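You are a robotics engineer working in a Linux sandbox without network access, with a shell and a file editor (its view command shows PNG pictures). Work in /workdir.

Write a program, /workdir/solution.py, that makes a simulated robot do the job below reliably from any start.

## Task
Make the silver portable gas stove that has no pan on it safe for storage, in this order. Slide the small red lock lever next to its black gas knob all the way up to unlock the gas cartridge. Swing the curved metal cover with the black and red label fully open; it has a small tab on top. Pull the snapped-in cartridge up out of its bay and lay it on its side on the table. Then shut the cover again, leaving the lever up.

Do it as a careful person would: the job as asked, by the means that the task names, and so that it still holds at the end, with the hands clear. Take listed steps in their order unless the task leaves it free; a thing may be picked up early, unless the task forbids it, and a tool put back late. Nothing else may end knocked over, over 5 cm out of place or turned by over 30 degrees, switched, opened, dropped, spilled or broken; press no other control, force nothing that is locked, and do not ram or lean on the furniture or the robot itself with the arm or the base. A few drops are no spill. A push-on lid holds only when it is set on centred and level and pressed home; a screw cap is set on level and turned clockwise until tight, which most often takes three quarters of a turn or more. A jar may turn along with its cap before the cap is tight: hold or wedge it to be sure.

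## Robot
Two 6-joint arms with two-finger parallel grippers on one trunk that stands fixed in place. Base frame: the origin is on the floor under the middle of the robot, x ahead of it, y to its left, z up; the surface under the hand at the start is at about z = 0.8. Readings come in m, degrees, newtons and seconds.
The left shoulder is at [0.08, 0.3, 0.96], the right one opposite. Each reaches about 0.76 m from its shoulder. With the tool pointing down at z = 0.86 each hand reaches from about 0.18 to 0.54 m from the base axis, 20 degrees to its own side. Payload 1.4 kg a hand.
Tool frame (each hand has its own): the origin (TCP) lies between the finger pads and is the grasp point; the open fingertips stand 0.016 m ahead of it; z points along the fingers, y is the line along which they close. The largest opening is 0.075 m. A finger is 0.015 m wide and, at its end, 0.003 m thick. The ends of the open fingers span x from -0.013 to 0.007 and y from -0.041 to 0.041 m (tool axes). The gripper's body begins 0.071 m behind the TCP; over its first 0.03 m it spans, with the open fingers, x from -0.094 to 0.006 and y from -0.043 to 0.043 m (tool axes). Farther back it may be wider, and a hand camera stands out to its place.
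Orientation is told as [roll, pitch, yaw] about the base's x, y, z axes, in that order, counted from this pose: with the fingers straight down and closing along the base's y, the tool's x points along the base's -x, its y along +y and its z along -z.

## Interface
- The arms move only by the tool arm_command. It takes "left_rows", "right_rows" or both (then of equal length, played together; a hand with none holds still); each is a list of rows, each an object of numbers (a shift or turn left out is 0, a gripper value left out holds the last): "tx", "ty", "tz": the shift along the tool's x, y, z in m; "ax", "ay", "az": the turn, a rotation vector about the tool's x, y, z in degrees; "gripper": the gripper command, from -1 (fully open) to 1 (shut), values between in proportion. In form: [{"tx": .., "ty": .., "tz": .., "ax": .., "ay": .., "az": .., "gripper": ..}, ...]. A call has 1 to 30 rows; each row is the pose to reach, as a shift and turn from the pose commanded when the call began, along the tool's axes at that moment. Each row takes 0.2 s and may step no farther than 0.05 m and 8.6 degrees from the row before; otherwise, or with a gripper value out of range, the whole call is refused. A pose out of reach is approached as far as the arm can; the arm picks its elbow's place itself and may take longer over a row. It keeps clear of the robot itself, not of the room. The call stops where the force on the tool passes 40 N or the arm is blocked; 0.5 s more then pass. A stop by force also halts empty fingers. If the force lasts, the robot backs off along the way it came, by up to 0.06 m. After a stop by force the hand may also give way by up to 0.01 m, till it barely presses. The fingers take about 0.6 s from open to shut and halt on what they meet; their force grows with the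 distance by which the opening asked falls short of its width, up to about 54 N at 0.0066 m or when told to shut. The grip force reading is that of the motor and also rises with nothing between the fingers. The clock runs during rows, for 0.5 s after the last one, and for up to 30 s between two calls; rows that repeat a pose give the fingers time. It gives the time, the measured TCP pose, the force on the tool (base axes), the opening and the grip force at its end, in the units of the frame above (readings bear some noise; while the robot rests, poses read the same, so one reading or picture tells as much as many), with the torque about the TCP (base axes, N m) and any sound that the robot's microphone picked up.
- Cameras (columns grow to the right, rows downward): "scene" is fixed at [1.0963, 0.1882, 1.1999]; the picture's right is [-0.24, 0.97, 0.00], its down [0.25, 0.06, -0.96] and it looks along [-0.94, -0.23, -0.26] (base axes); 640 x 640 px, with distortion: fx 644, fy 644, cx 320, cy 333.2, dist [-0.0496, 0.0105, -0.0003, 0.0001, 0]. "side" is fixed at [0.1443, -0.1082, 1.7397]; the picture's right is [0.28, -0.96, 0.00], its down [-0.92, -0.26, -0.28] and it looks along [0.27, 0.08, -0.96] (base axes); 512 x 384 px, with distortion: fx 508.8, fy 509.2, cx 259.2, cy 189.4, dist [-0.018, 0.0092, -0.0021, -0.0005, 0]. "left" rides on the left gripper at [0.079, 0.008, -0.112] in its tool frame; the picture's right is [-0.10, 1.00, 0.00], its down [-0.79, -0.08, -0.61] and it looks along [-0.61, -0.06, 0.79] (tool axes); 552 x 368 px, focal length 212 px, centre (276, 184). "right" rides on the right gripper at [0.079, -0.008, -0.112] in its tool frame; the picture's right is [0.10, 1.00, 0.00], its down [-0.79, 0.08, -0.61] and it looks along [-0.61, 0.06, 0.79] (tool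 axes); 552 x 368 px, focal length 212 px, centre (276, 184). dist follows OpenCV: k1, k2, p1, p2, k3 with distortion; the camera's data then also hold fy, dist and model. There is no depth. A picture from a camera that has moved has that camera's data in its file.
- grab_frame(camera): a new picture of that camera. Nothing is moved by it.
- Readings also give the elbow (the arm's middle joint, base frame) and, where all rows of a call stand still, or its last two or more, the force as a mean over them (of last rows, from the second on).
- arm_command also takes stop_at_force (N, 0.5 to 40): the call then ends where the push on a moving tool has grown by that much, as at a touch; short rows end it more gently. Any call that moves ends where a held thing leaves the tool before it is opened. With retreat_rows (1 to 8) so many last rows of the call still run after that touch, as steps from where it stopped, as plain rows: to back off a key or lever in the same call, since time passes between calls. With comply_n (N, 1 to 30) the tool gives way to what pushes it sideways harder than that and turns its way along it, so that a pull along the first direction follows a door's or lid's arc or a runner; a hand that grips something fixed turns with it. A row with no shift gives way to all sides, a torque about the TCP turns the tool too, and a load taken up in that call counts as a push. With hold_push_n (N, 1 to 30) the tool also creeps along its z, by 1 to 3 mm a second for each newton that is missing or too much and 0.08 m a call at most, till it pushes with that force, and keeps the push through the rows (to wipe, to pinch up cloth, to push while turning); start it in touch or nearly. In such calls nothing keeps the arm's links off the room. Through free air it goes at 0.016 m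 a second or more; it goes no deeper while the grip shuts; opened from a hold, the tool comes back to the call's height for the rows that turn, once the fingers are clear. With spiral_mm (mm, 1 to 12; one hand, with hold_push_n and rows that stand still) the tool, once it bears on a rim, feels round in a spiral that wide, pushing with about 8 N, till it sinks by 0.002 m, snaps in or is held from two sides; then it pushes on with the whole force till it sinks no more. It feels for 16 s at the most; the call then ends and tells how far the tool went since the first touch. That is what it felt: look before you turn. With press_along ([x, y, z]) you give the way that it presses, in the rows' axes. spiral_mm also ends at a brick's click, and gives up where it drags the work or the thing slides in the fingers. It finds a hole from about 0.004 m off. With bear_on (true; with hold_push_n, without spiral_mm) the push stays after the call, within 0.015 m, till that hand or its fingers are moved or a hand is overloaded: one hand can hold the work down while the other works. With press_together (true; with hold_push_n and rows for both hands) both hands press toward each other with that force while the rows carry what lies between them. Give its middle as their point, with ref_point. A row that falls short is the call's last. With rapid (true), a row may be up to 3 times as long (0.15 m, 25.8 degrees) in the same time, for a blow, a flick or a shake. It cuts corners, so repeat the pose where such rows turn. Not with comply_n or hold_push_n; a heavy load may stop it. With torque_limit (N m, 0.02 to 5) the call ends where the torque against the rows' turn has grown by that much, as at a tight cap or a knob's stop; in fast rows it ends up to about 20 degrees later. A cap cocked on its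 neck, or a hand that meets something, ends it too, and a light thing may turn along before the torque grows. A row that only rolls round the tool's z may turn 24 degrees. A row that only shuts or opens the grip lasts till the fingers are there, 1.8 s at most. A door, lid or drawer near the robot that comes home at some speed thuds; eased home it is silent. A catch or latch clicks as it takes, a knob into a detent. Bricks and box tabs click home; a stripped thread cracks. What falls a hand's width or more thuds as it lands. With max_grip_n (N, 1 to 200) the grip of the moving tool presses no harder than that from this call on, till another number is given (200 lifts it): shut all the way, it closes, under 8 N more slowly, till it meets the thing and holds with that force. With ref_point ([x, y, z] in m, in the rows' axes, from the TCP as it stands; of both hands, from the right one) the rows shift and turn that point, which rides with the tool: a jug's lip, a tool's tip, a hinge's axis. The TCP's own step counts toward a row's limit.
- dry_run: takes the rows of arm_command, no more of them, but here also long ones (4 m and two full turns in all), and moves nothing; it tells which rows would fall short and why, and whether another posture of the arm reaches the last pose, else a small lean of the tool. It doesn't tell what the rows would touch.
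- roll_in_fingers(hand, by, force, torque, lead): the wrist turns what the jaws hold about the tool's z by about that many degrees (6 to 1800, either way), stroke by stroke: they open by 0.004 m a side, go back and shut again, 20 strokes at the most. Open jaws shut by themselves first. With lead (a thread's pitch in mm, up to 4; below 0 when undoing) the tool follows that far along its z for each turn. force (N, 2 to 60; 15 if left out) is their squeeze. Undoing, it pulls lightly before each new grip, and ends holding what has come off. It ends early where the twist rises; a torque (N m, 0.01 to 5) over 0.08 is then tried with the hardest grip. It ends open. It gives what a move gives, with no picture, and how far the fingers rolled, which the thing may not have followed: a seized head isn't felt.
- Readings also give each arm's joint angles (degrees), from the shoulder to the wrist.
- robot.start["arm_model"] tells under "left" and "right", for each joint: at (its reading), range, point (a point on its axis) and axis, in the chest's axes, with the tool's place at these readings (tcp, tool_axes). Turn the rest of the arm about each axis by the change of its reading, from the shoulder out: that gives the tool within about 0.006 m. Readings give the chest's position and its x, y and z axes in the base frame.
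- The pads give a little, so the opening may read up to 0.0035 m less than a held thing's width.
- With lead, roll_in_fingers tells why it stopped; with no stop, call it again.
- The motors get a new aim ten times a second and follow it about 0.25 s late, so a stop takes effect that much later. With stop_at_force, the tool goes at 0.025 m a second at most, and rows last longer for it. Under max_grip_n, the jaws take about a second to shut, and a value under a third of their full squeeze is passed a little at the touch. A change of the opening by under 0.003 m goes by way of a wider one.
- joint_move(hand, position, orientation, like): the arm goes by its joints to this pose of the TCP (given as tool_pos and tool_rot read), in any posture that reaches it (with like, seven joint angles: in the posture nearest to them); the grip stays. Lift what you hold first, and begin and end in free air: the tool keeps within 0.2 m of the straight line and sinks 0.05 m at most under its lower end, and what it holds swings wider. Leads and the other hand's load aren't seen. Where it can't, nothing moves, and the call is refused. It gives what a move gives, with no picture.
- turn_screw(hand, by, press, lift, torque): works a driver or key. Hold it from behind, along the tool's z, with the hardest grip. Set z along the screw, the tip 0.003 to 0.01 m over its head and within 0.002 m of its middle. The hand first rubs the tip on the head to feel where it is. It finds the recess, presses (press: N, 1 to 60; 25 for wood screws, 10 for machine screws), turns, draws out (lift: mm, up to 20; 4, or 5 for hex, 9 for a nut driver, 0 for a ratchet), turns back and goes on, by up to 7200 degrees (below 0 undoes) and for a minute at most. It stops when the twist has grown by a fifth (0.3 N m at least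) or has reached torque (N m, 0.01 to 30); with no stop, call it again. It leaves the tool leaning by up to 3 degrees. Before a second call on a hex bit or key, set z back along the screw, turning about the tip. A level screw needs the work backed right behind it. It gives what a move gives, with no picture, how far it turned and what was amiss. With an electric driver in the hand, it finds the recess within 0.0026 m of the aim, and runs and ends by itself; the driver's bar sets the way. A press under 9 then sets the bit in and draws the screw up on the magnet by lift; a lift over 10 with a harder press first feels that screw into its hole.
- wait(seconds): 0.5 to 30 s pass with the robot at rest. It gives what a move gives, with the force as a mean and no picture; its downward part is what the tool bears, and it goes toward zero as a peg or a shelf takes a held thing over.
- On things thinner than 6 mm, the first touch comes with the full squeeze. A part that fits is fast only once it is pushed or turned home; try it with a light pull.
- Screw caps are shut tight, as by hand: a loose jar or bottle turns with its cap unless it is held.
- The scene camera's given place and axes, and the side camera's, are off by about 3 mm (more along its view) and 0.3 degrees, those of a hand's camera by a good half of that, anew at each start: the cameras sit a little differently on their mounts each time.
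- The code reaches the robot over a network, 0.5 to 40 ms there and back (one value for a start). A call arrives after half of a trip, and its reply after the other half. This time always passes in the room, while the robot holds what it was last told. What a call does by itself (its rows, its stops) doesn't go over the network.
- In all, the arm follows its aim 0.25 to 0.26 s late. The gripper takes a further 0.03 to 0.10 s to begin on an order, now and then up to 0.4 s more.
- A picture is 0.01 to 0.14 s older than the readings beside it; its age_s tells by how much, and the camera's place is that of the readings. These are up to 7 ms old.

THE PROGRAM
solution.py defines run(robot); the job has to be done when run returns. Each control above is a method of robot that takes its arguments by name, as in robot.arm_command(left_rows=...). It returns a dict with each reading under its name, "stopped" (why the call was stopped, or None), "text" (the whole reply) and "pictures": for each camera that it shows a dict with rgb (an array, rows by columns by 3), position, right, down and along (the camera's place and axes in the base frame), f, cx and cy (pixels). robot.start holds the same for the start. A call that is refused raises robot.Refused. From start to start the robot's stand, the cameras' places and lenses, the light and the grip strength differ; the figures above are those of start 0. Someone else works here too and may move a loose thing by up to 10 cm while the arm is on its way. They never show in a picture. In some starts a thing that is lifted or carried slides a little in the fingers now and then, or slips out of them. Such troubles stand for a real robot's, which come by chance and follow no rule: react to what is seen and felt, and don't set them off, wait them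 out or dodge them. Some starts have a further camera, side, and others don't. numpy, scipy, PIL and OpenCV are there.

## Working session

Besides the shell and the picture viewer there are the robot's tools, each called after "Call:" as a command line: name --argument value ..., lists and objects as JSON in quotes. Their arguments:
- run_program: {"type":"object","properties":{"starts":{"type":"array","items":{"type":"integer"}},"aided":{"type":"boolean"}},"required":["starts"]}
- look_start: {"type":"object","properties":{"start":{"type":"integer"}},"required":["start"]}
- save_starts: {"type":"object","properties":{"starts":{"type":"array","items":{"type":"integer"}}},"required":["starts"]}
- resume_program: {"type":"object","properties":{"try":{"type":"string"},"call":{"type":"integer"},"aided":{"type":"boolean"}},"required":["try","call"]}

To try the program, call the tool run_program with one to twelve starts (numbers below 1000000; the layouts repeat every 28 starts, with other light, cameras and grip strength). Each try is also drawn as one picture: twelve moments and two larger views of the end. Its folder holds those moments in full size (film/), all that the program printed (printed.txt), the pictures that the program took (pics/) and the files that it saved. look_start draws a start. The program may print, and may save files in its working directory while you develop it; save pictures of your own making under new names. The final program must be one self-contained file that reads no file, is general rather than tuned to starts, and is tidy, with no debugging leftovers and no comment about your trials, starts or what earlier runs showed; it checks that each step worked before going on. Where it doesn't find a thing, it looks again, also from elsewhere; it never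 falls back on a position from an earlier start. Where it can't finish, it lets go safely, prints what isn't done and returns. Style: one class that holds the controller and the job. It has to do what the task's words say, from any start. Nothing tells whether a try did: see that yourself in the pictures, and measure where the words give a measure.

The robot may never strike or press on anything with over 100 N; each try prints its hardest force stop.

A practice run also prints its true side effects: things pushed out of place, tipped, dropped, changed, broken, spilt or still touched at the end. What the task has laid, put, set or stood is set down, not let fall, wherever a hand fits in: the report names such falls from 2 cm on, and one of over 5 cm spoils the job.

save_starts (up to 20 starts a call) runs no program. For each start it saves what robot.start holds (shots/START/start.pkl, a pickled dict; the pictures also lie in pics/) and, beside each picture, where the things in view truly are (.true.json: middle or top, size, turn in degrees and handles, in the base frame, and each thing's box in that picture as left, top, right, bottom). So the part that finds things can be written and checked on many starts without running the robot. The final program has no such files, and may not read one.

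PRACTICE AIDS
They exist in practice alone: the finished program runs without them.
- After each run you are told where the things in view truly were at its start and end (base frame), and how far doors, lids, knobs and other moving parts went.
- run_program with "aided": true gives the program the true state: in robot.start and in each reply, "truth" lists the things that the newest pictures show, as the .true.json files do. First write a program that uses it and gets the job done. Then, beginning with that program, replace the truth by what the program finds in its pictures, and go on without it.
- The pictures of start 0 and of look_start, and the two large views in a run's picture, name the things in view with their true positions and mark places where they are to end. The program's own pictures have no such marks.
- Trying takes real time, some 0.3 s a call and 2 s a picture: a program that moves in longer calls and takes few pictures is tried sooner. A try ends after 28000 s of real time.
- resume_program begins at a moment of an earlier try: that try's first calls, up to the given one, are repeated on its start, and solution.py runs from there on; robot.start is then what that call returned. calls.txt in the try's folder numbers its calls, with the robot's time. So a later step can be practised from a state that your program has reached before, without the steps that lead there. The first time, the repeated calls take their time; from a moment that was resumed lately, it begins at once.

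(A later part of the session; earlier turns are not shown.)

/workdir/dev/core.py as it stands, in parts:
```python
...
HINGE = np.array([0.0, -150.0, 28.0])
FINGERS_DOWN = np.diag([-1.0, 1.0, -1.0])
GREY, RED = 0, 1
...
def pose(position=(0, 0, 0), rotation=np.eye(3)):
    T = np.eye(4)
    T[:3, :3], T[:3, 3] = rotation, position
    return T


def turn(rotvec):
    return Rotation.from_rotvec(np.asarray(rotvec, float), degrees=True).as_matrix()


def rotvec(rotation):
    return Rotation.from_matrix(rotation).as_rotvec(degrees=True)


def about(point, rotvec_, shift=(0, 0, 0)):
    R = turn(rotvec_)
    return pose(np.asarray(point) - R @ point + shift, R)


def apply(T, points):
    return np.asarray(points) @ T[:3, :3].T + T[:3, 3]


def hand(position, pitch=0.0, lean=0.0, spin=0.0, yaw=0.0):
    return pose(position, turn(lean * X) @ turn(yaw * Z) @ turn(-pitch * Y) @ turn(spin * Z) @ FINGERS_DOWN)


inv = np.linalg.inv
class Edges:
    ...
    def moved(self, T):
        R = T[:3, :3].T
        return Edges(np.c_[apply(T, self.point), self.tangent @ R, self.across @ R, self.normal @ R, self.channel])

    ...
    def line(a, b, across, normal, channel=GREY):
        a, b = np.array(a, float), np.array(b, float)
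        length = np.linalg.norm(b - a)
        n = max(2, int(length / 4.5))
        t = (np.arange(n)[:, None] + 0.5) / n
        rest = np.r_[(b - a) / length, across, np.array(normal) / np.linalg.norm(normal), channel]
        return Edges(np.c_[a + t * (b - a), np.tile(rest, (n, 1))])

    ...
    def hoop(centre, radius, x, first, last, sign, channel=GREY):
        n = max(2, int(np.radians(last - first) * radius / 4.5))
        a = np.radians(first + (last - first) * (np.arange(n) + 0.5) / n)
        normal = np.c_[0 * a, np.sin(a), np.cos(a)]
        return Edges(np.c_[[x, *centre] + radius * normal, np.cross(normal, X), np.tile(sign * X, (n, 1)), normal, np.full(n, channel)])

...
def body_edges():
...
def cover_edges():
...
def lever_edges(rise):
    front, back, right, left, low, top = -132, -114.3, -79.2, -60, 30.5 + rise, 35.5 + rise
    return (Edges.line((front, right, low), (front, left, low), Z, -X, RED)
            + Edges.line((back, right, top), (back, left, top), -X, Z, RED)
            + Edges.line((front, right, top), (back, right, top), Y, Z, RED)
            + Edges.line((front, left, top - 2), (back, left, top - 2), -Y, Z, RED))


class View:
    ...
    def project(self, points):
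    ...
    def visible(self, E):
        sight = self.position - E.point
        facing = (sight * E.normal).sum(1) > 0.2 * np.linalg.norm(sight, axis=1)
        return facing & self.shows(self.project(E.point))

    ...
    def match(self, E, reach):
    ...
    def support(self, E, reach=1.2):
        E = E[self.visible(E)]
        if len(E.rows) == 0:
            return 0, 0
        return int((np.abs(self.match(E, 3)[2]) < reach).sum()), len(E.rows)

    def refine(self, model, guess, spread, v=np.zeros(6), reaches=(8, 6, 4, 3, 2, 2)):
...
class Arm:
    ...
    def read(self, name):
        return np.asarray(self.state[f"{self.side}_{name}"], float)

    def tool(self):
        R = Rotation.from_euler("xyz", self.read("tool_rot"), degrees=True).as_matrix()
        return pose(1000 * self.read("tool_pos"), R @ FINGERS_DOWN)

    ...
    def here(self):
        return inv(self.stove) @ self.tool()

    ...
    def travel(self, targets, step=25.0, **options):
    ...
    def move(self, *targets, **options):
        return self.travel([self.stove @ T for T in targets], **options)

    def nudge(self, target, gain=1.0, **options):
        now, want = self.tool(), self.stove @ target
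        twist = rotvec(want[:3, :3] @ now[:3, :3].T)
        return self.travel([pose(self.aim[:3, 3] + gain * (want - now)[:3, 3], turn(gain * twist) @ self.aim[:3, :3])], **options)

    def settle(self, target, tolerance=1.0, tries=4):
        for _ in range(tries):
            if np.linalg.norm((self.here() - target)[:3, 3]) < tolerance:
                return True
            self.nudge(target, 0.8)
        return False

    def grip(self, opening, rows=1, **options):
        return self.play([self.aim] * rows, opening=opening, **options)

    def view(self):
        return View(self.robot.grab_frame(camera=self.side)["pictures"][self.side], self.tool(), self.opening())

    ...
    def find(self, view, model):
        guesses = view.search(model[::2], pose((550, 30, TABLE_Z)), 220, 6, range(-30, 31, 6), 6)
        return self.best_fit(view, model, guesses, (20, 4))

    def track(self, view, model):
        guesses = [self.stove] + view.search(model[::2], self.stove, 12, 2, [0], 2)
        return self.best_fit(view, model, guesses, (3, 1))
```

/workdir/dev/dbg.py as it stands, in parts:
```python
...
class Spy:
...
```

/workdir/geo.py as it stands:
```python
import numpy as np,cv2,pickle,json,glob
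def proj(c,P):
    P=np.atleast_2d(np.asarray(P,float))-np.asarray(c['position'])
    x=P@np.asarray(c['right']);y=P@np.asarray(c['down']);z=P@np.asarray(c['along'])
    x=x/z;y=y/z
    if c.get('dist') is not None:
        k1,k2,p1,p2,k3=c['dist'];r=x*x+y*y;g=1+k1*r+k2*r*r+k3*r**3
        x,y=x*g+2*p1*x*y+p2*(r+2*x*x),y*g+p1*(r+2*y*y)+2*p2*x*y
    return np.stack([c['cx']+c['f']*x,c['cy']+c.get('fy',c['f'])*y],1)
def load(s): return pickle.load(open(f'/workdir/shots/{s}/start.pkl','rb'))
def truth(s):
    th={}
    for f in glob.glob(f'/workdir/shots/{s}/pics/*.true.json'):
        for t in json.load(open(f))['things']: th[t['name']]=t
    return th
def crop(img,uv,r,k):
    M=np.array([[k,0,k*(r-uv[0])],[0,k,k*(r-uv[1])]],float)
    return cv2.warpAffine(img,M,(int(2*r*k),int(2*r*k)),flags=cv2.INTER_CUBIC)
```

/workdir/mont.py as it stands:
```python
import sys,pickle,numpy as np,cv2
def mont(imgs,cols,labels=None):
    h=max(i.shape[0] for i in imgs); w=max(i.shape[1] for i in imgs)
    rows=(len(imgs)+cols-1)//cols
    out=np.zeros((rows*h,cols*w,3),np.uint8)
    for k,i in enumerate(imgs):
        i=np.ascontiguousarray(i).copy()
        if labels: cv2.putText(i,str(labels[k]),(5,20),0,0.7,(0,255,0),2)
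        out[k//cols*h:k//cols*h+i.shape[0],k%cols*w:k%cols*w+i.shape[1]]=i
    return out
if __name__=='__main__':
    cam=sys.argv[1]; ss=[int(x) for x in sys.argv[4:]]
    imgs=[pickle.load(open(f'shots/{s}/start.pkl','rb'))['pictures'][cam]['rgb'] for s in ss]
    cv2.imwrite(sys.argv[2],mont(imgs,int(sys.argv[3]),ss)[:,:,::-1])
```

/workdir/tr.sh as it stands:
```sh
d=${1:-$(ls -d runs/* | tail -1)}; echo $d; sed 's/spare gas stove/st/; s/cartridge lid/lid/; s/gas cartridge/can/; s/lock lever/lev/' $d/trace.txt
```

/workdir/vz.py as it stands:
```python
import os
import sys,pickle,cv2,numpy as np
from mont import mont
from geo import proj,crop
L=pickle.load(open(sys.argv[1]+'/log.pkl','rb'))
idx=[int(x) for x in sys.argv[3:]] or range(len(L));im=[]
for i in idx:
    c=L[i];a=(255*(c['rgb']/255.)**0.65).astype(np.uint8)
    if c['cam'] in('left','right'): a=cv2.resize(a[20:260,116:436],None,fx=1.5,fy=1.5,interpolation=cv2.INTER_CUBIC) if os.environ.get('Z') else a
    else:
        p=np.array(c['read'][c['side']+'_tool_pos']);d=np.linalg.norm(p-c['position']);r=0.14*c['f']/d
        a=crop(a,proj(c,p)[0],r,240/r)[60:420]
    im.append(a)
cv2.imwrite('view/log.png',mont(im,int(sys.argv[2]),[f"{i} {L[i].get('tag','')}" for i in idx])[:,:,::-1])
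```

View /workdir/view/log.png

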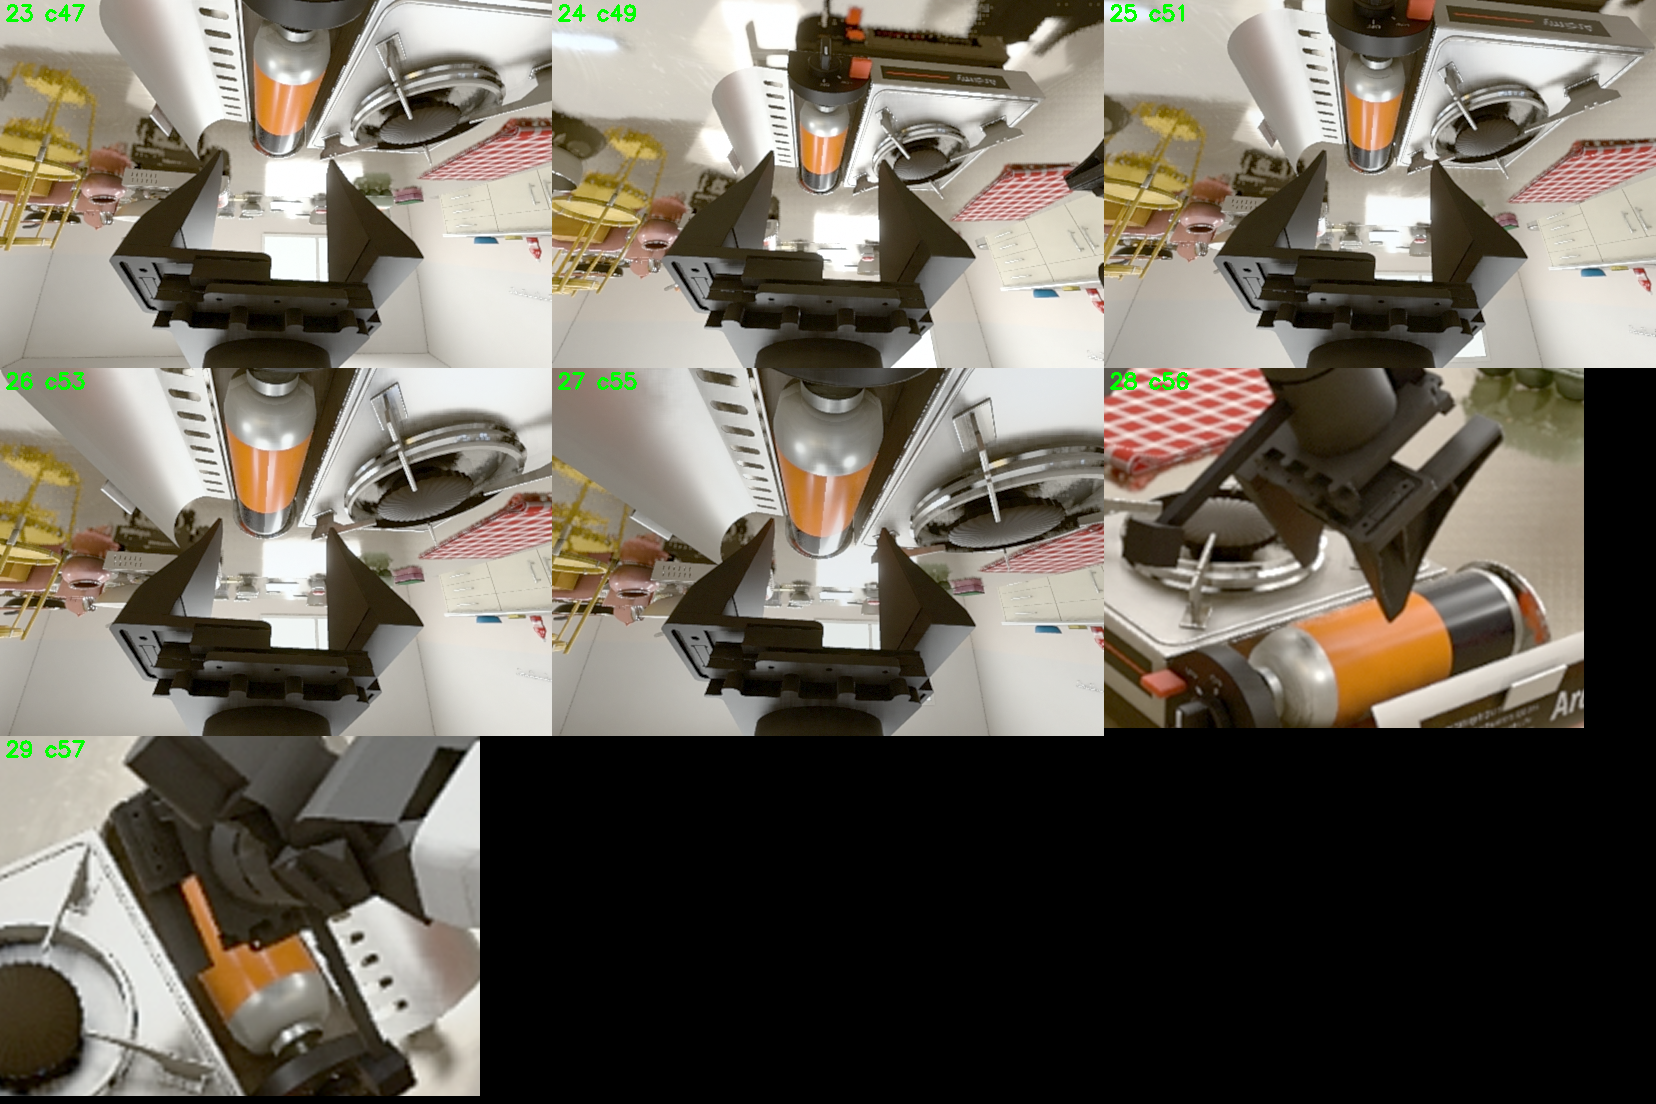

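```bash
cd /workdir && cat > ov.py <<'EOF'
import sys,pickle,numpy as np,cv2
exec(open('/workdir/dev/core.py').read())
from mont import mont
np.set_printoptions(precision=1,suppress=True,linewidth=200)
def tool_of(c):
    r=c['read'];h=c['cam']
    if h not in('left','right'): return None,75
    R=Rotation.from_euler('xyz',r[h+'_tool_rot'],degrees=True).as_matrix()
    return pose(1000*np.array(r[h+'_tool_pos']),R@FINGERS_DOWN),1000*r[h+'_grip_width']
def view_of(c):
    return View(c,*tool_of(c))
def draw(v,E,k=3,box=None,extra=None):
    im=(255*(v.rgb/255.)**0.65).astype(np.uint8)
    im=cv2.resize(im,None,fx=k,fy=k,interpolation=cv2.INTER_CUBIC)
    E=E[v.visible(E)]
    if len(E.rows):
        q=v.project(E.point);off=v.match(E,3)[2]
        for p,o in zip(q,off):
            cv2.circle(im,tuple(((p+0.5)*k).astype(int)),2,(0,255,0) if abs(o)<1.2 else (0,80,255),-1)
    if extra is not None:
        for p in v.project(extra): cv2.circle(im,tuple(((p+0.5)*k).astype(int)),1,(255,0,255),-1)
    if box: im=im[box[1]*k:box[3]*k,box[0]*k:box[2]*k]
    return im
def save(ims,cols,labels=None,name='view/ov.png'): cv2.imwrite(name,mont(ims,cols,labels)[:,:,::-1])
def L(run): return pickle.load(open(f'/workdir/runs/{run}/log.pkl','rb'))
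EOF
cat > t.py <<'EOF'
from ov import *
l=L('008_start16')
c=l[24];v=view_of(c);M=body_edges()+lever_edges(26)
T=v.refine(M,c['stove'],(5,1));print(v.support(M.moved(T)))
C=(-101,52)
ex=np.vstack([Edges.hoop(C,33,x,-90,90,1).point for x in(-40,0,40,80)])
ims=[draw(v,M.moved(T),4,(130,0,530,230),apply(T,ex))]
save(ims,1)
EOF
python3 t.py; grep -h -A12 '"gas cartridge"' runs/008_start16/pics/*.true.json 2>/dev/null | head -30; python3 -c "
import pickle;l=pickle.load(open('runs/008_start16/log.pkl','rb'))
for k,v in l[-1]['truth'].items(): print(k,v)"
```

```text
(184, 200)
lock lever {'name': 'spare gas stove lock lever', 'centre': [0.427, -0.017, 0.858], 'handles': [[0.425, -0.017, 0.858]], 'moves': 'slides', 'axis': [0.0, 0.0, -1.0], 'now': 0.0, 'shut_open': [0.0, 0.026]}
cartridge lid {'name': 'spare gas stove cartridge lid', 'centre': [0.557, -0.151, 0.853], 'handles': [[0.556, -0.176, 0.898]], 'moves': 'turns', 'axis': [1.0, 0.0, 0.0], 'pivot': [0.551, -0.098, 0.828], 'now': 105.0, 'shut_open': [0.0, 105.0]}
spare gas stove {'name': 'spare gas stove', 'centre': [0.551, 0.052, 0.849], 'size': [0.296, 0.227, 0.098], 'yaw': -90.0, 'tilt': 0, 'foot_top_z': [0.8, 0.898]}
gas knob {'name': 'spare gas stove gas knob', 'centre': [0.428, -0.054, 0.847], 'handles': [[0.42, -0.054, 0.847]], 'moves': 'turns', 'axis': [1.0, 0.0, 0.0], 'pivot': [0.437, -0.054, 0.847], 'now': 0.0, 'shut_open': [0.0, -150.0]}
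gas cartridge {'name': 'gas cartridge', 'centre': [0.56, -0.049, 0.852], 'size': [0.066, 0.184, 0.066], 'yaw': -90.0, 'tilt': 0, 'foot_top_z': [0.819, 0.885]}
steel bowl {'name': 'steel bowl', 'centre': [0.69, -0.595, 0.83], 'size': [0.122, 0.119, 0.061], 'yaw': 90.0, 'tilt': 0, 'foot_top_z': [0.8, 0.861]}
```

View /workdir/view/ov.png

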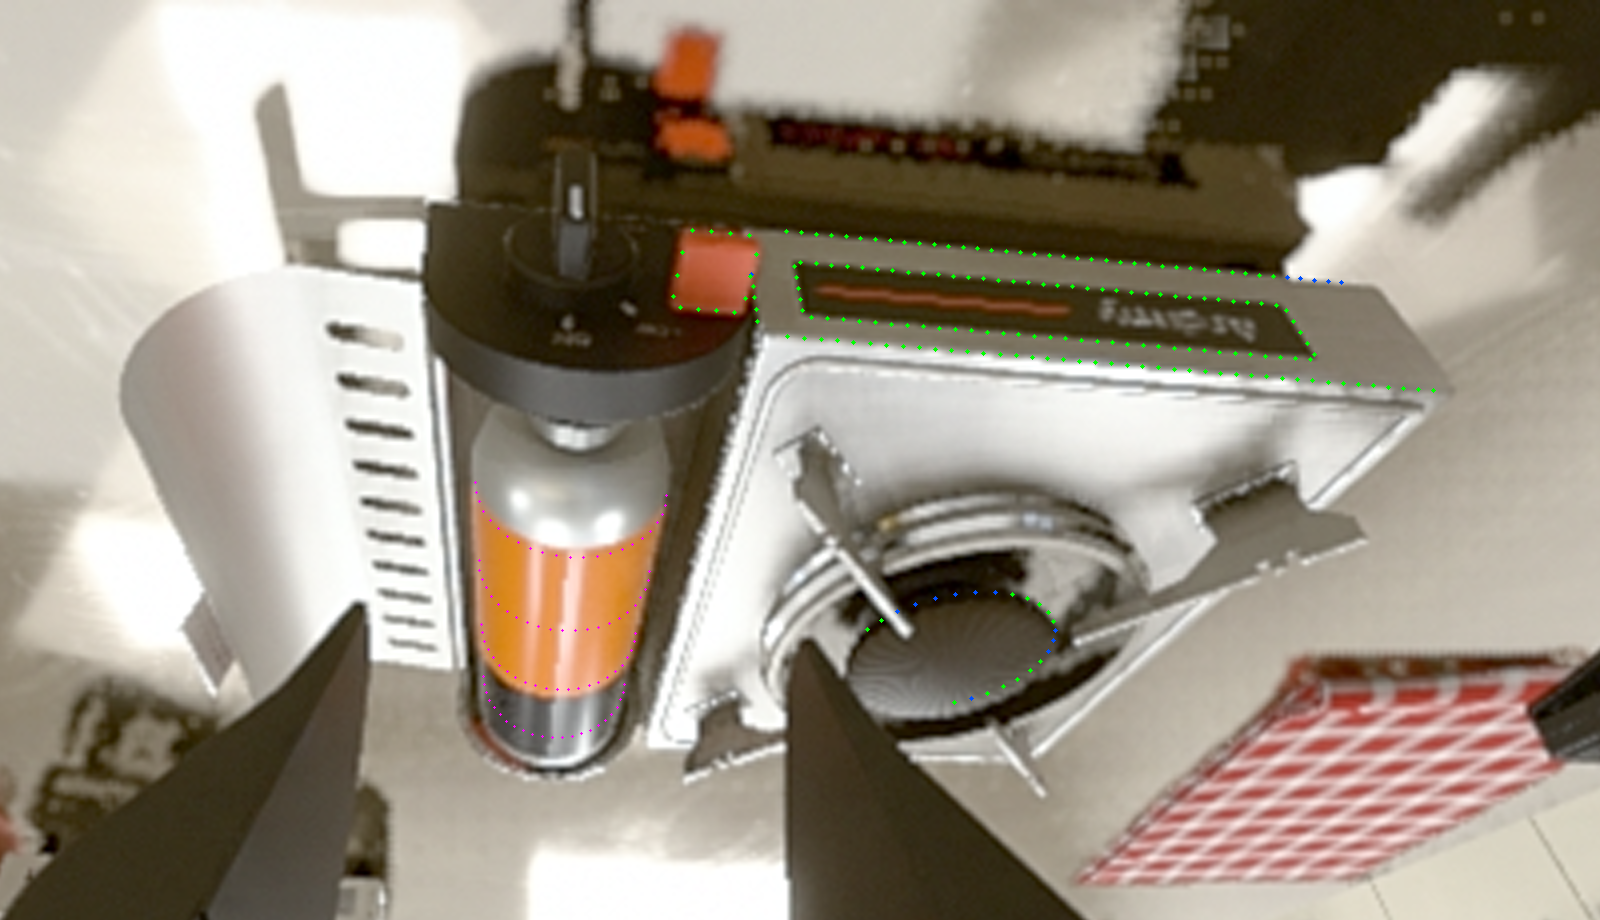

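```bash
cd /workdir && cat > dev/m2.py <<'EOF'

CAN=np.array([10,-101,52.])
def can_edges(T,eye):
    e=apply(inv(T),eye)
    mid=np.degrees(np.arctan2(e[1],e[2]));half=np.degrees(np.arccos(min(1,33/np.hypot(e[1],e[2]))))
    O=np.zeros(2)
    E=Edges.hoop(O,33,-52.5,mid-half,mid+half,1,RED)+Edges.hoop(O,33,34,mid-half,mid+half,-1,RED)
    for sg in(-1,1):
        n=turn(-(mid+sg*half)*X)@Z
        E+=Edges.line(33*n-50*X,33*n+32*X,-n,turn(-mid*X)@Z,RED)
    return E
def plate_edges():
    return Edges.line((-95,-55.4,67),(100,-55.4,67),Y,Z)
def slot_edges():
    E=Edges()
    for x in -74.8 + 18.6 * np.arange(10):
        for sign in (-1, 1):
            E += Edges.line((x + 3.2 * sign, -147.9, 35), (x + 3.2 * sign, -147.9, 49), sign * X, Y)
    return E.moved(about(HINGE,105*X))
EOF
cat > t.py <<'EOF'
from ov import *
exec(open('dev/m2.py').read())
l=L('008_start16');ims=[]
for i in (23,25,26,27):
    c=l[i];v=view_of(c)
    M=body_edges()+lever_edges(26)+plate_edges()+slot_edges()+can_edges(pose(CAN),apply(inv(c['stove']),v.position)).moved(pose(CAN))
    a=Arm.__new__(Arm);a.stove=c['stove'];n,N,T=a.track(v,M);print(n,N,(inv(T)@tool_of(c)[0])[:3,3],(inv(c['stove'])@tool_of(c)[0])[:3,3],rotvec(T[:3,:3]))
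    ims.append(draw(v,M.moved(T),2,(100,0,500,230)))
save(ims,2)
EOF
python3 t.py
```

```text
161 199 [ -65.9 -111.3  173.9] [ -59.1 -112.   177.7] [ 2.8 -3.6 -0.8]
278 360 [ -89.5 -100.2  192.6] [-81.3 -98.5 198.3] [ 1.4 -2.5 -1.9]
144 193 [-35.3 -93.7 149.5] [-30.3 -95.6 151.7] [ 2.1 -2.9 -0.8]
140 193 [-19.6 -96.3 115.8] [-16.5 -99.4 118.5] [ 2.5 -3.3 -0.8]
```

View /workdir/view/ov.png

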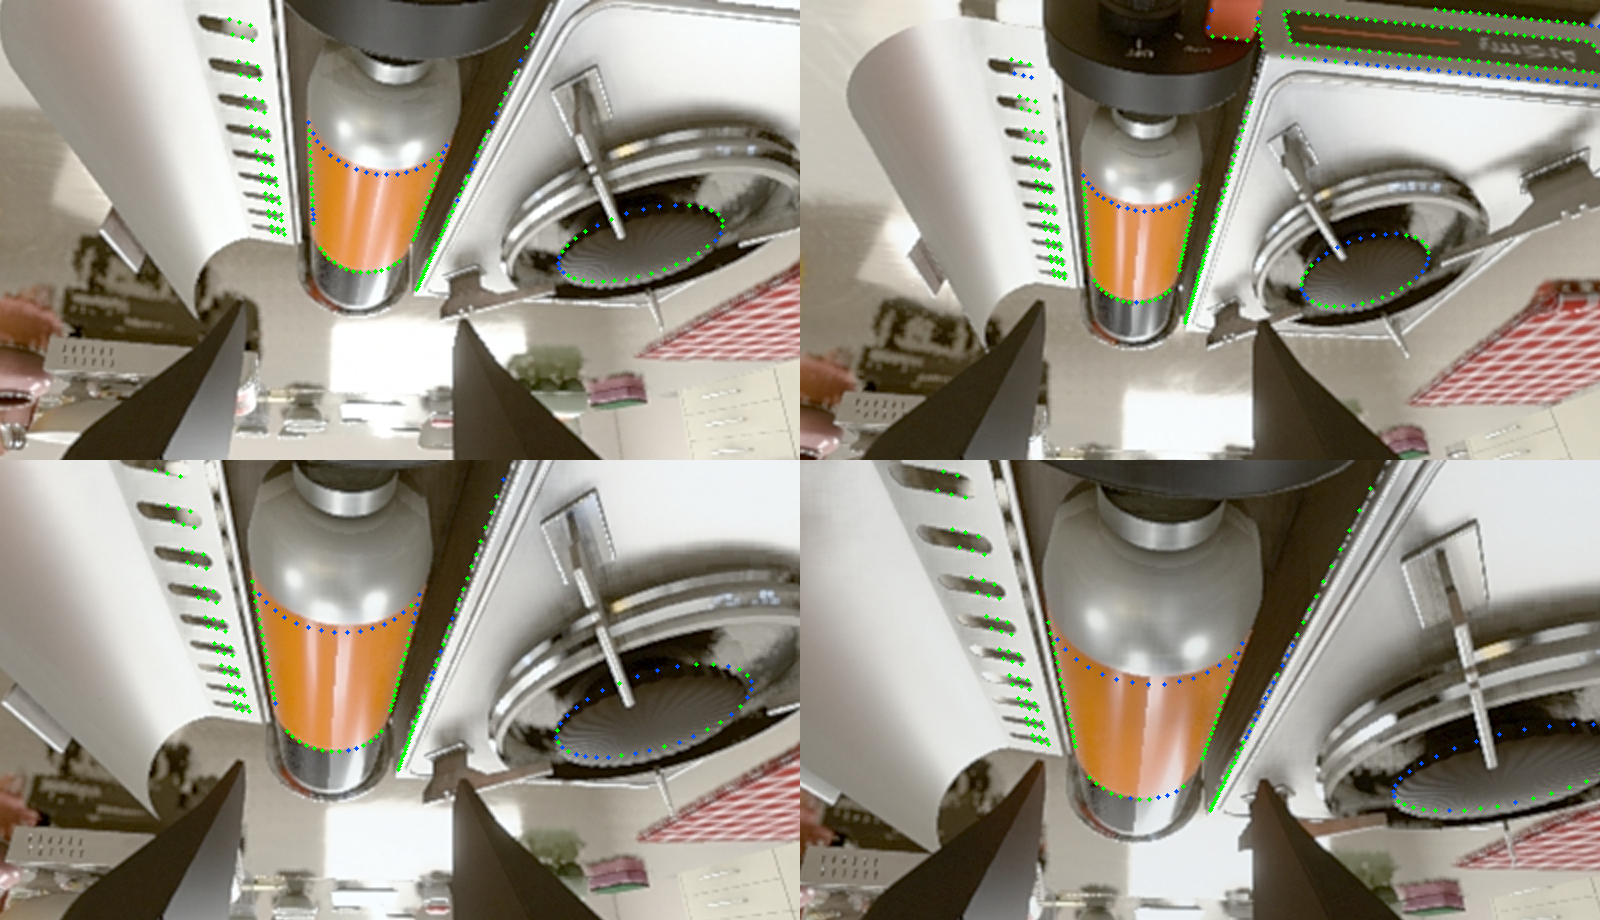

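```bash
cd /workdir && sed -i 's/-52.5/-54.5/; s/-147.9, 35), (x + 3.2 \* sign, -147.9, 49)/-147.9, 42), (x + 3.2 * sign, -147.9, 53)/' dev/m2.py && cat > dev/e5.py <<'EOF'
def run(robot):
    s=Spy(robot);a=Arm(s);s.job=a
    try:
        B=body_edges()+lever_edges(26)+plate_edges()+slot_edges()
        def M(v,T): return B+can_edges(pose(CAN),apply(inv(T),v.position)).moved(pose(CAN))
        a.travel([hand((430,-60,1030),20),hand((400,-80,1050),15)],opening=75)
        v=a.view();n,N,a.stove=a.find(v,M(v,pose((550,30,800))));s.p('find',n,N,a.stove[:3,3],rotvec(a.stove[:3,:3]))
        def look():
            v=a.view();n,N,T=a.track(v,M(v,a.stove));d=(inv(T)@a.tool()-a.here())[:3,3];a.stove=T;s.p('track',n,N,d,a.here()[:3,3],rotvec(a.stove[:3,:3]))
        P,LEAN=32,20
        G=hand(CAN+[0,0,0],P,LEAN)@pose((0,-1,-2))
        back=turn(LEAN*X)@Z
        a.move(hand((-90,-105,190),25,5));look()
        a.move(pose(back*70+[-15,0,0])@G);look()
        W=pose(back*35)@G;a.move(W,step=10);look();a.settle(W,tries=2);look()
        W=pose(back*15)@G;a.nudge(W,step=8);look()
        a.nudge(G,step=6);look();a.settle(G,tries=2);look();s.grab_frame(camera='scene')
        a.grip(0,max_grip_n=200);s.grab_frame(camera='right');s.grab_frame(camera='scene')
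        for k in range(12):
            a.travel([pose((0,0,8))@a.aim]);s.grab_frame(camera='right')
            if s.th['gas cartridge']['centre'][2]>0.88:break
        s.grab_frame(camera='scene')
    finally: s.save()
EOF
cat dev/core.py dev/m2.py dev/dbg.py dev/e5.py > solution.py
```

```text
(no output)
```

Call:
resume_program --try "008_start16" --call 106 --aided true

```text
start 16: the program ran to its end; ended at 90 s after 41 calls; force stops 0; side effects: stove cartridge is still touched; picture: runs/009_start16/film.png
truly, at the start (base frame, m): spare gas stove lock lever middle [0.426, -0.017, 0.832], slid to 0.026 (shut 0.0, open 0.026); spare gas stove cartridge lid middle [0.556, -0.06, 0.873], turned to -0.0 degrees (shut 0.0, open 105.0); spare gas stove middle [0.55, 0.052, 0.849], turned -90.0 degrees; spare gas stove gas knob middle [0.427, -0.054, 0.847], turned to -0.0 degrees (shut 0.0, open -150.0); gas cartridge middle [0.56, -0.049, 0.852], turned -90.0 degrees; steel bowl middle [0.69, -0.595, 0.83], turned 90.0 degrees
truly, at the end (base frame, m): spare gas stove lock lever middle [0.423, -0.016, 0.858], slid to 0.0 (shut 0.0, open 0.026); spare gas stove cartridge lid middle [0.55, -0.152, 0.853], turned to 105.0 degrees (shut 0.0, open 105.0); spare gas stove middle [0.548, 0.051, 0.849], turned -91.0 degrees; gas cartridge middle [0.549, -0.052, 0.888], turned -91.0 degrees; spare gas stove gas knob middle [0.422, -0.053, 0.847], turned to -0.0 degrees (shut 0.0, open -150.0)
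truly, parts that move: spare gas stove lock lever slides from 0 (shut) to 26 (open) mm: 26 at the start, 0 to 26 on the way, 0 at the end; spare gas stove cartridge lid turns from 0 (shut) to 105 (open) degrees: -0 at the start, -0 to 105 on the way, 105 at the end; spare gas stove gas knob turns from 0 (shut) to -150 (open) degrees: -0 at the start, -0 to -0 on the way, -0 at the end
```

```bash
cd /workdir && sh tr.sh
```

```text
runs/009_start16
#1 t=71.1 n=8 [ 408.9  -74.6 1042.7] F [-1.5, 1.2, -1.1] w 0.075 0.0 q [33, 32, 0, 47, 86, 98, 32]
#2 pic 0 right lev=0.0 lid=105.0 st=[0.551, 0.052, 0.849] can=[0.56, -0.049, 0.852]
find 307 352 [565.1  58.1 814.6] [ 0.9 -2.5 -1.8]
#3 t=73.6 n=4 [ -88.3 -101.9  183.4] F [0.9, 0.8, 0.2] w 0.075 0.1 q [33, 32, 0, 62, 60, 100, 32]
#4 pic 1 right lev=0.0 lid=105.0 st=[0.551, 0.052, 0.849] can=[0.56, -0.049, 0.852]
track 282 356 [ 2.7 -1.8  0.3] [ -85.6 -103.7  183.7] [ 1.1 -2.4 -2. ]
#5 t=75.2 n=5 [  -0.4 -125.6  127.1] F [-2.0, -1.1, 2.5] w 0.075 0.1 q [22, 34, 0, 78, 27, 87, 30]
#6 pic 2 right lev=0.0 lid=105.0 st=[0.551, 0.052, 0.849] can=[0.56, -0.049, 0.852]
track 124 165 [5.1 0.1 2.2] [   4.7 -125.4  129.3] [ 1.3 -3.2 -2.1]
#7 t=76.5 n=4 [  13.4 -115.    93.4] F [-0.7, -1.5, 1.2] w 0.075 0.0 q [23, 38, 0, 80, 21, 88, 31]
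#8 pic 3 right lev=0.0 lid=105.0 st=[0.551, 0.052, 0.849] can=[0.56, -0.049, 0.852]
track 114 153 [ 2.6 -3.   0.3] [  16.  -118.    93.8] [ 0.4 -2.9 -2. ]
#9 t=77.3 n=1 [  12.1 -113.7   87.1] F [-5.4, -3.2, 1.3] w 0.075 0.0 q [24, 39, 0, 80, 21, 88, 32]
#10 t=78.0 n=1 [   8.2 -114.8   82.1] F [-8.8, -4.2, -0.5] w 0.075 0.1 q [24, 39, 0, 79, 22, 89, 32]
#11 pic 4 right lev=0.0 lid=105.0 st=[0.551, 0.052, 0.849] can=[0.56, -0.049, 0.852]
track 105 130 [1.7 0.3 0.6] [   9.9 -114.5   82.7] [-0.4 -2.3 -1.6]
#12 t=79.2 n=3 [   8.7 -109.    68.8] F [-3.7, -2.2, 0.2] w 0.075 0.0 q [24, 41, 0, 79, 21, 90, 32]
#13 pic 5 right lev=0.0 lid=105.0 st=[0.551, 0.052, 0.849] can=[0.56, -0.049, 0.852]
track 85 96 [ 1.3 -0.3 -0.6] [  10.  -109.3   68.3] [-0.8 -2.4 -1.4]
#14 t=80.3 n=3 [  12.5 -101.6   56.8] F [-0.8, -1.6, 1.7] w 0.075 0.0 q [25, 43, 0, 79, 18, 90, 32]
#15 pic 6 right lev=0.0 lid=105.0 st=[0.551, 0.052, 0.849] can=[0.56, -0.049, 0.852]
track 47 77 [-2.1 -5.7 -0.4] [  10.4 -107.3   56.4] [ 0.5 -2.2 -1.3]
#16 t=81.1 n=1 [   6.4 -104.7   49.3] F [-4.8, -2.9, 0.7] w 0.075 0.1 q [25, 43, 0, 80, 19, 90, 32]
#17 t=81.8 n=1 [   7.9 -103.8   50.5] F [-0.1, 0.6, 0.3] w 0.0749 0.0 q [25, 43, 0, 79, 18, 89, 32]
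#18 pic 7 right lev=0.0 lid=105.0 st=[0.551, 0.052, 0.849] can=[0.56, -0.049, 0.852]
track 33 70 [ 0.3  2.5 -0.7] [   8.2 -101.3   49.8] [ 1.2 -2.1 -1.1]
#19 pic 8 scene lev=0.0 lid=105.0 st=[0.551, 0.052, 0.849] can=[0.56, -0.049, 0.852]
#20 t=83.3 n=1 [   8.  -103.3   48.5] F [0.5, 0.1, 1.1] w 0.0651 57.1 q [25, 43, 0, 79, 19, 90, 32]
#21 pic 9 right lev=0.0 lid=105.0 st=[0.551, 0.052, 0.849] can=[0.56, -0.049, 0.852]
#22 pic 10 scene lev=0.0 lid=105.0 st=[0.551, 0.052, 0.849] can=[0.56, -0.049, 0.852]
#23 t=84.1 n=1 [   8.  -103.1   49.2] F [-1.1, -1.6, -2.5] w 0.0651 56.9 q [25, 43, 0, 79, 19, 90, 32]
#24 pic 11 right lev=0.0 lid=105.0 st=[0.551, 0.052, 0.849] can=[0.56, -0.049, 0.852]
#25 t=84.8 n=1 [   7.9 -103.1   49.7] F [-1.8, -2.2, -5.7] w 0.0651 57.1 q [25, 43, 0, 79, 19, 90, 32]
#26 pic 12 right lev=0.0 lid=105.0 st=[0.551, 0.052, 0.849] can=[0.56, -0.049, 0.852]
#27 t=85.6 n=1 [   2.  -105.7   50.9] F [-6.9, -3.6, -3.4] w 0.065 57.0 q [25, 43, 0, 78, 22, 90, 33] heard: pop
#28 pic 13 right lev=0.0 lid=105.0 st=[0.548, 0.051, 0.849] can=[0.553, -0.051, 0.853]
#29 t=86.3 n=1 [  -2.2 -107.    53. ] F [-3.6, -1.5, -5.7] w 0.065 56.6 q [25, 43, 0, 77, 25, 90, 33]
#30 pic 14 right lev=0.0 lid=105.0 st=[0.548, 0.051, 0.849] can=[0.55, -0.053, 0.855]
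#31 t=87.1 n=1 [  -4.1 -108.1   56. ] F [6.7, 2.0, -5.2] w 0.065 56.4 q [25, 43, 0, 76, 26, 90, 33]
#32 pic 15 right lev=0.0 lid=105.0 st=[0.548, 0.051, 0.849] can=[0.547, -0.054, 0.858]
#33 t=87.9 n=1 [  -3.2 -107.2   62.5] F [7.5, 1.6, -5.3] w 0.065 56.5 q [25, 43, 0, 75, 28, 90, 33]
#34 pic 16 right lev=0.0 lid=105.0 st=[0.548, 0.051, 0.849] can=[0.548, -0.053, 0.864]
#35 t=88.7 n=1 [  -3.5 -107.4   69.7] F [-1.1, -1.2, -5.9] w 0.065 57.2 q [25, 42, 0, 74, 29, 90, 33]
#36 pic 17 right lev=0.0 lid=105.0 st=[0.548, 0.051, 0.849] can=[0.547, -0.053, 0.872]
#37 t=89.4 n=1 [  -2.7 -106.8   78.2] F [-0.4, -1.5, -5.7] w 0.065 56.6 q [25, 42, 0, 73, 31, 90, 33]
#38 pic 18 right lev=0.0 lid=105.0 st=[0.548, 0.051, 0.849] can=[0.548, -0.053, 0.88]
#39 t=90.1 n=1 [  -1.  -106.4   86.3] F [1.0, -0.2, -5.0] w 0.065 56.8 q [25, 42, 0, 71, 33, 90, 33]
#40 pic 19 right lev=0.0 lid=105.0 st=[0.548, 0.051, 0.849] can=[0.549, -0.052, 0.888]
#41 pic 20 scene lev=0.0 lid=105.0 st=[0.548, 0.051, 0.849] can=[0.549, -0.052, 0.888]
```

```bash
cd /workdir && python3 vz.py runs/009_start16 3 3 5 7 8 9 13 15 19 20
```

```text
(no output)
```

View /workdir/view/log.png

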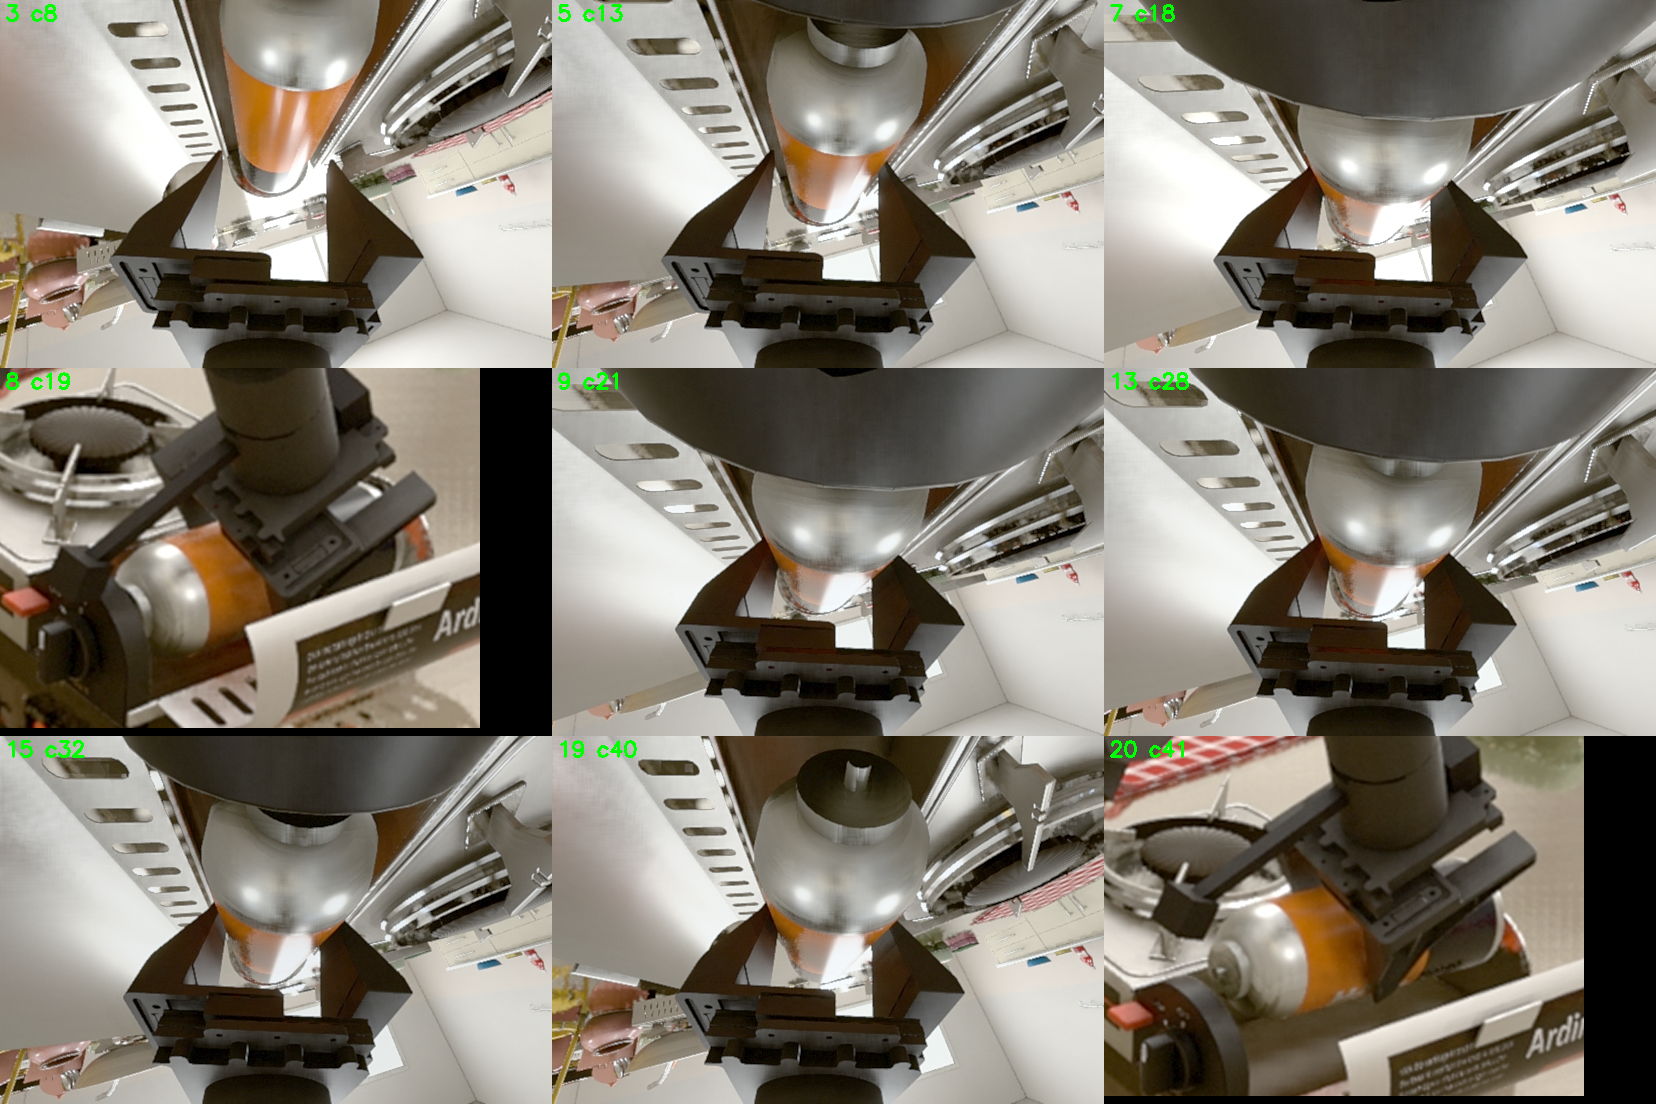

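```bash
cd /workdir && cat > dev/e6.py <<'EOF'
def run(robot):
    s=Spy(robot);a=Arm(s);s.job=a
    try:
        B=body_edges()+lever_edges(26)+plate_edges()+slot_edges()
        a.stove=pose((563,58,815),turn((0.5,-2.3,-1.5)))
        def look(M):
            v=a.view();n,N,T=a.track(v,M);d=(inv(T)@a.tool()-a.here())[:3,3];a.stove=T;s.p('track',n,N,d,a.here()[:3,3],rotvec(a.stove[:3,:3]))
        P=32
        a.move(hand((10,-110,165),P,15));look(B);s.grab_frame(camera='scene')
        a.move(hand((0,-230,165),P,8));s.grab_frame(camera='right');s.grab_frame(camera='scene')
        a.move(hand((-10,-320,155),P,0),hand((-10,-350,65),P,0));s.grab_frame(camera='right');s.grab_frame(camera='scene')
        for k in range(8):
            z=a.tool()[2,3];a.travel([pose((0,0,-10))@a.aim],step=5);d=z-a.tool()[2,3];s.p('down',d,(a.tool()-a.aim)[:3,3]);s.grab_frame(camera='right')
            if k and d<5 and last<5.5:break
            last=d
        a.travel([pose(a.tool()[:3,3],a.aim[:3,:3])]);s.grab_frame(camera='right')
        a.grip(75,rows=3);s.grab_frame(camera='right');s.grab_frame(camera='scene')
        a.travel([pose((0,0,50))@a.aim],step=10);s.grab_frame(camera='right')
        a.move(hand((-100,-330,190),20));s.grab_frame(camera='right');s.wait(seconds=3);s.grab_frame(camera='right')
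        a.move(hand((-130,-200,190),25),opening=0);look(B)
        tip=np.array([0,0,16.])
        H=lambda p,l=20,t=32:hand(p,t,l)@pose(-tip)
        a.move(H((-30,-255,150)));look(B)
        a.move(H((10,-255,130)),H((10,-250,85)),step=15);look(B);s.grab_frame(camera='scene')
        def arc(al,r,l): return H(HINGE+[10,r*np.cos(np.radians(al)),r*np.sin(np.radians(al))],l)
        for al,r,l in ((140,92,20),(125,92,20),(110,92,20),(95,92,20),(80,94,15),(70,96,10),(60,98,5),(50,98,0),(42,98,0),(36,98,0),(32,98,0)):
            a.move(arc(al,r,l),step=8);s.grab_frame(camera='right')
        s.grab_frame(camera='scene')
        a.move(H((0,-70,140),0),hand((-150,-130,230),15),opening=75);look(body_edges()+lever_edges(26)+cover_edges())
    finally: s.save()
EOF
cat dev/core.py dev/m2.py dev/dbg.py dev/e6.py > solution.py; tail -2 runs/009_start16/calls.txt
```

```text
146 90.2 s grab_frame
147 90.2 s grab_frame
```

Call:
resume_program --try "009_start16" --call 147 --aided true

```text
start 16: the program ran to its end; ended at 133 s after 66 calls; force stops 0; side effects: none; picture: runs/010_start16/film.png
truly, at the start (base frame, m): spare gas stove lock lever middle [0.426, -0.017, 0.832], slid to 0.026 (shut 0.0, open 0.026); spare gas stove cartridge lid middle [0.556, -0.06, 0.873], turned to -0.0 degrees (shut 0.0, open 105.0); spare gas stove middle [0.55, 0.052, 0.849], turned -90.0 degrees; spare gas stove gas knob middle [0.427, -0.054, 0.847], turned to -0.0 degrees (shut 0.0, open -150.0); gas cartridge middle [0.56, -0.049, 0.852], turned -90.0 degrees; steel bowl middle [0.69, -0.595, 0.83], turned 90.0 degrees
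truly, at the end (base frame, m): spare gas stove lock lever middle [0.423, -0.016, 0.858], slid to 0.0 (shut 0.0, open 0.026); spare gas stove cartridge lid middle [0.55, -0.152, 0.853], turned to 105.0 degrees (shut 0.0, open 105.0); spare gas stove middle [0.548, 0.051, 0.849], turned -91.0 degrees; spare gas stove gas knob middle [0.422, -0.053, 0.847], turned to -0.0 degrees (shut 0.0, open -150.0); gas cartridge middle [0.571, -0.276, 0.833], turned -88.0 degrees
truly, parts that move: spare gas stove lock lever slides from 0 (shut) to 26 (open) mm: 26 at the start, 0 to 26 on the way, 0 at the end; spare gas stove cartridge lid turns from 0 (shut) to 105 (open) degrees: -0 at the start, -0 to 105 on the way, 105 at the end; spare gas stove gas knob turns from 0 (shut) to -150 (open) degrees: -0 at the start, -0 to -0 on the way, -0 at the end
```

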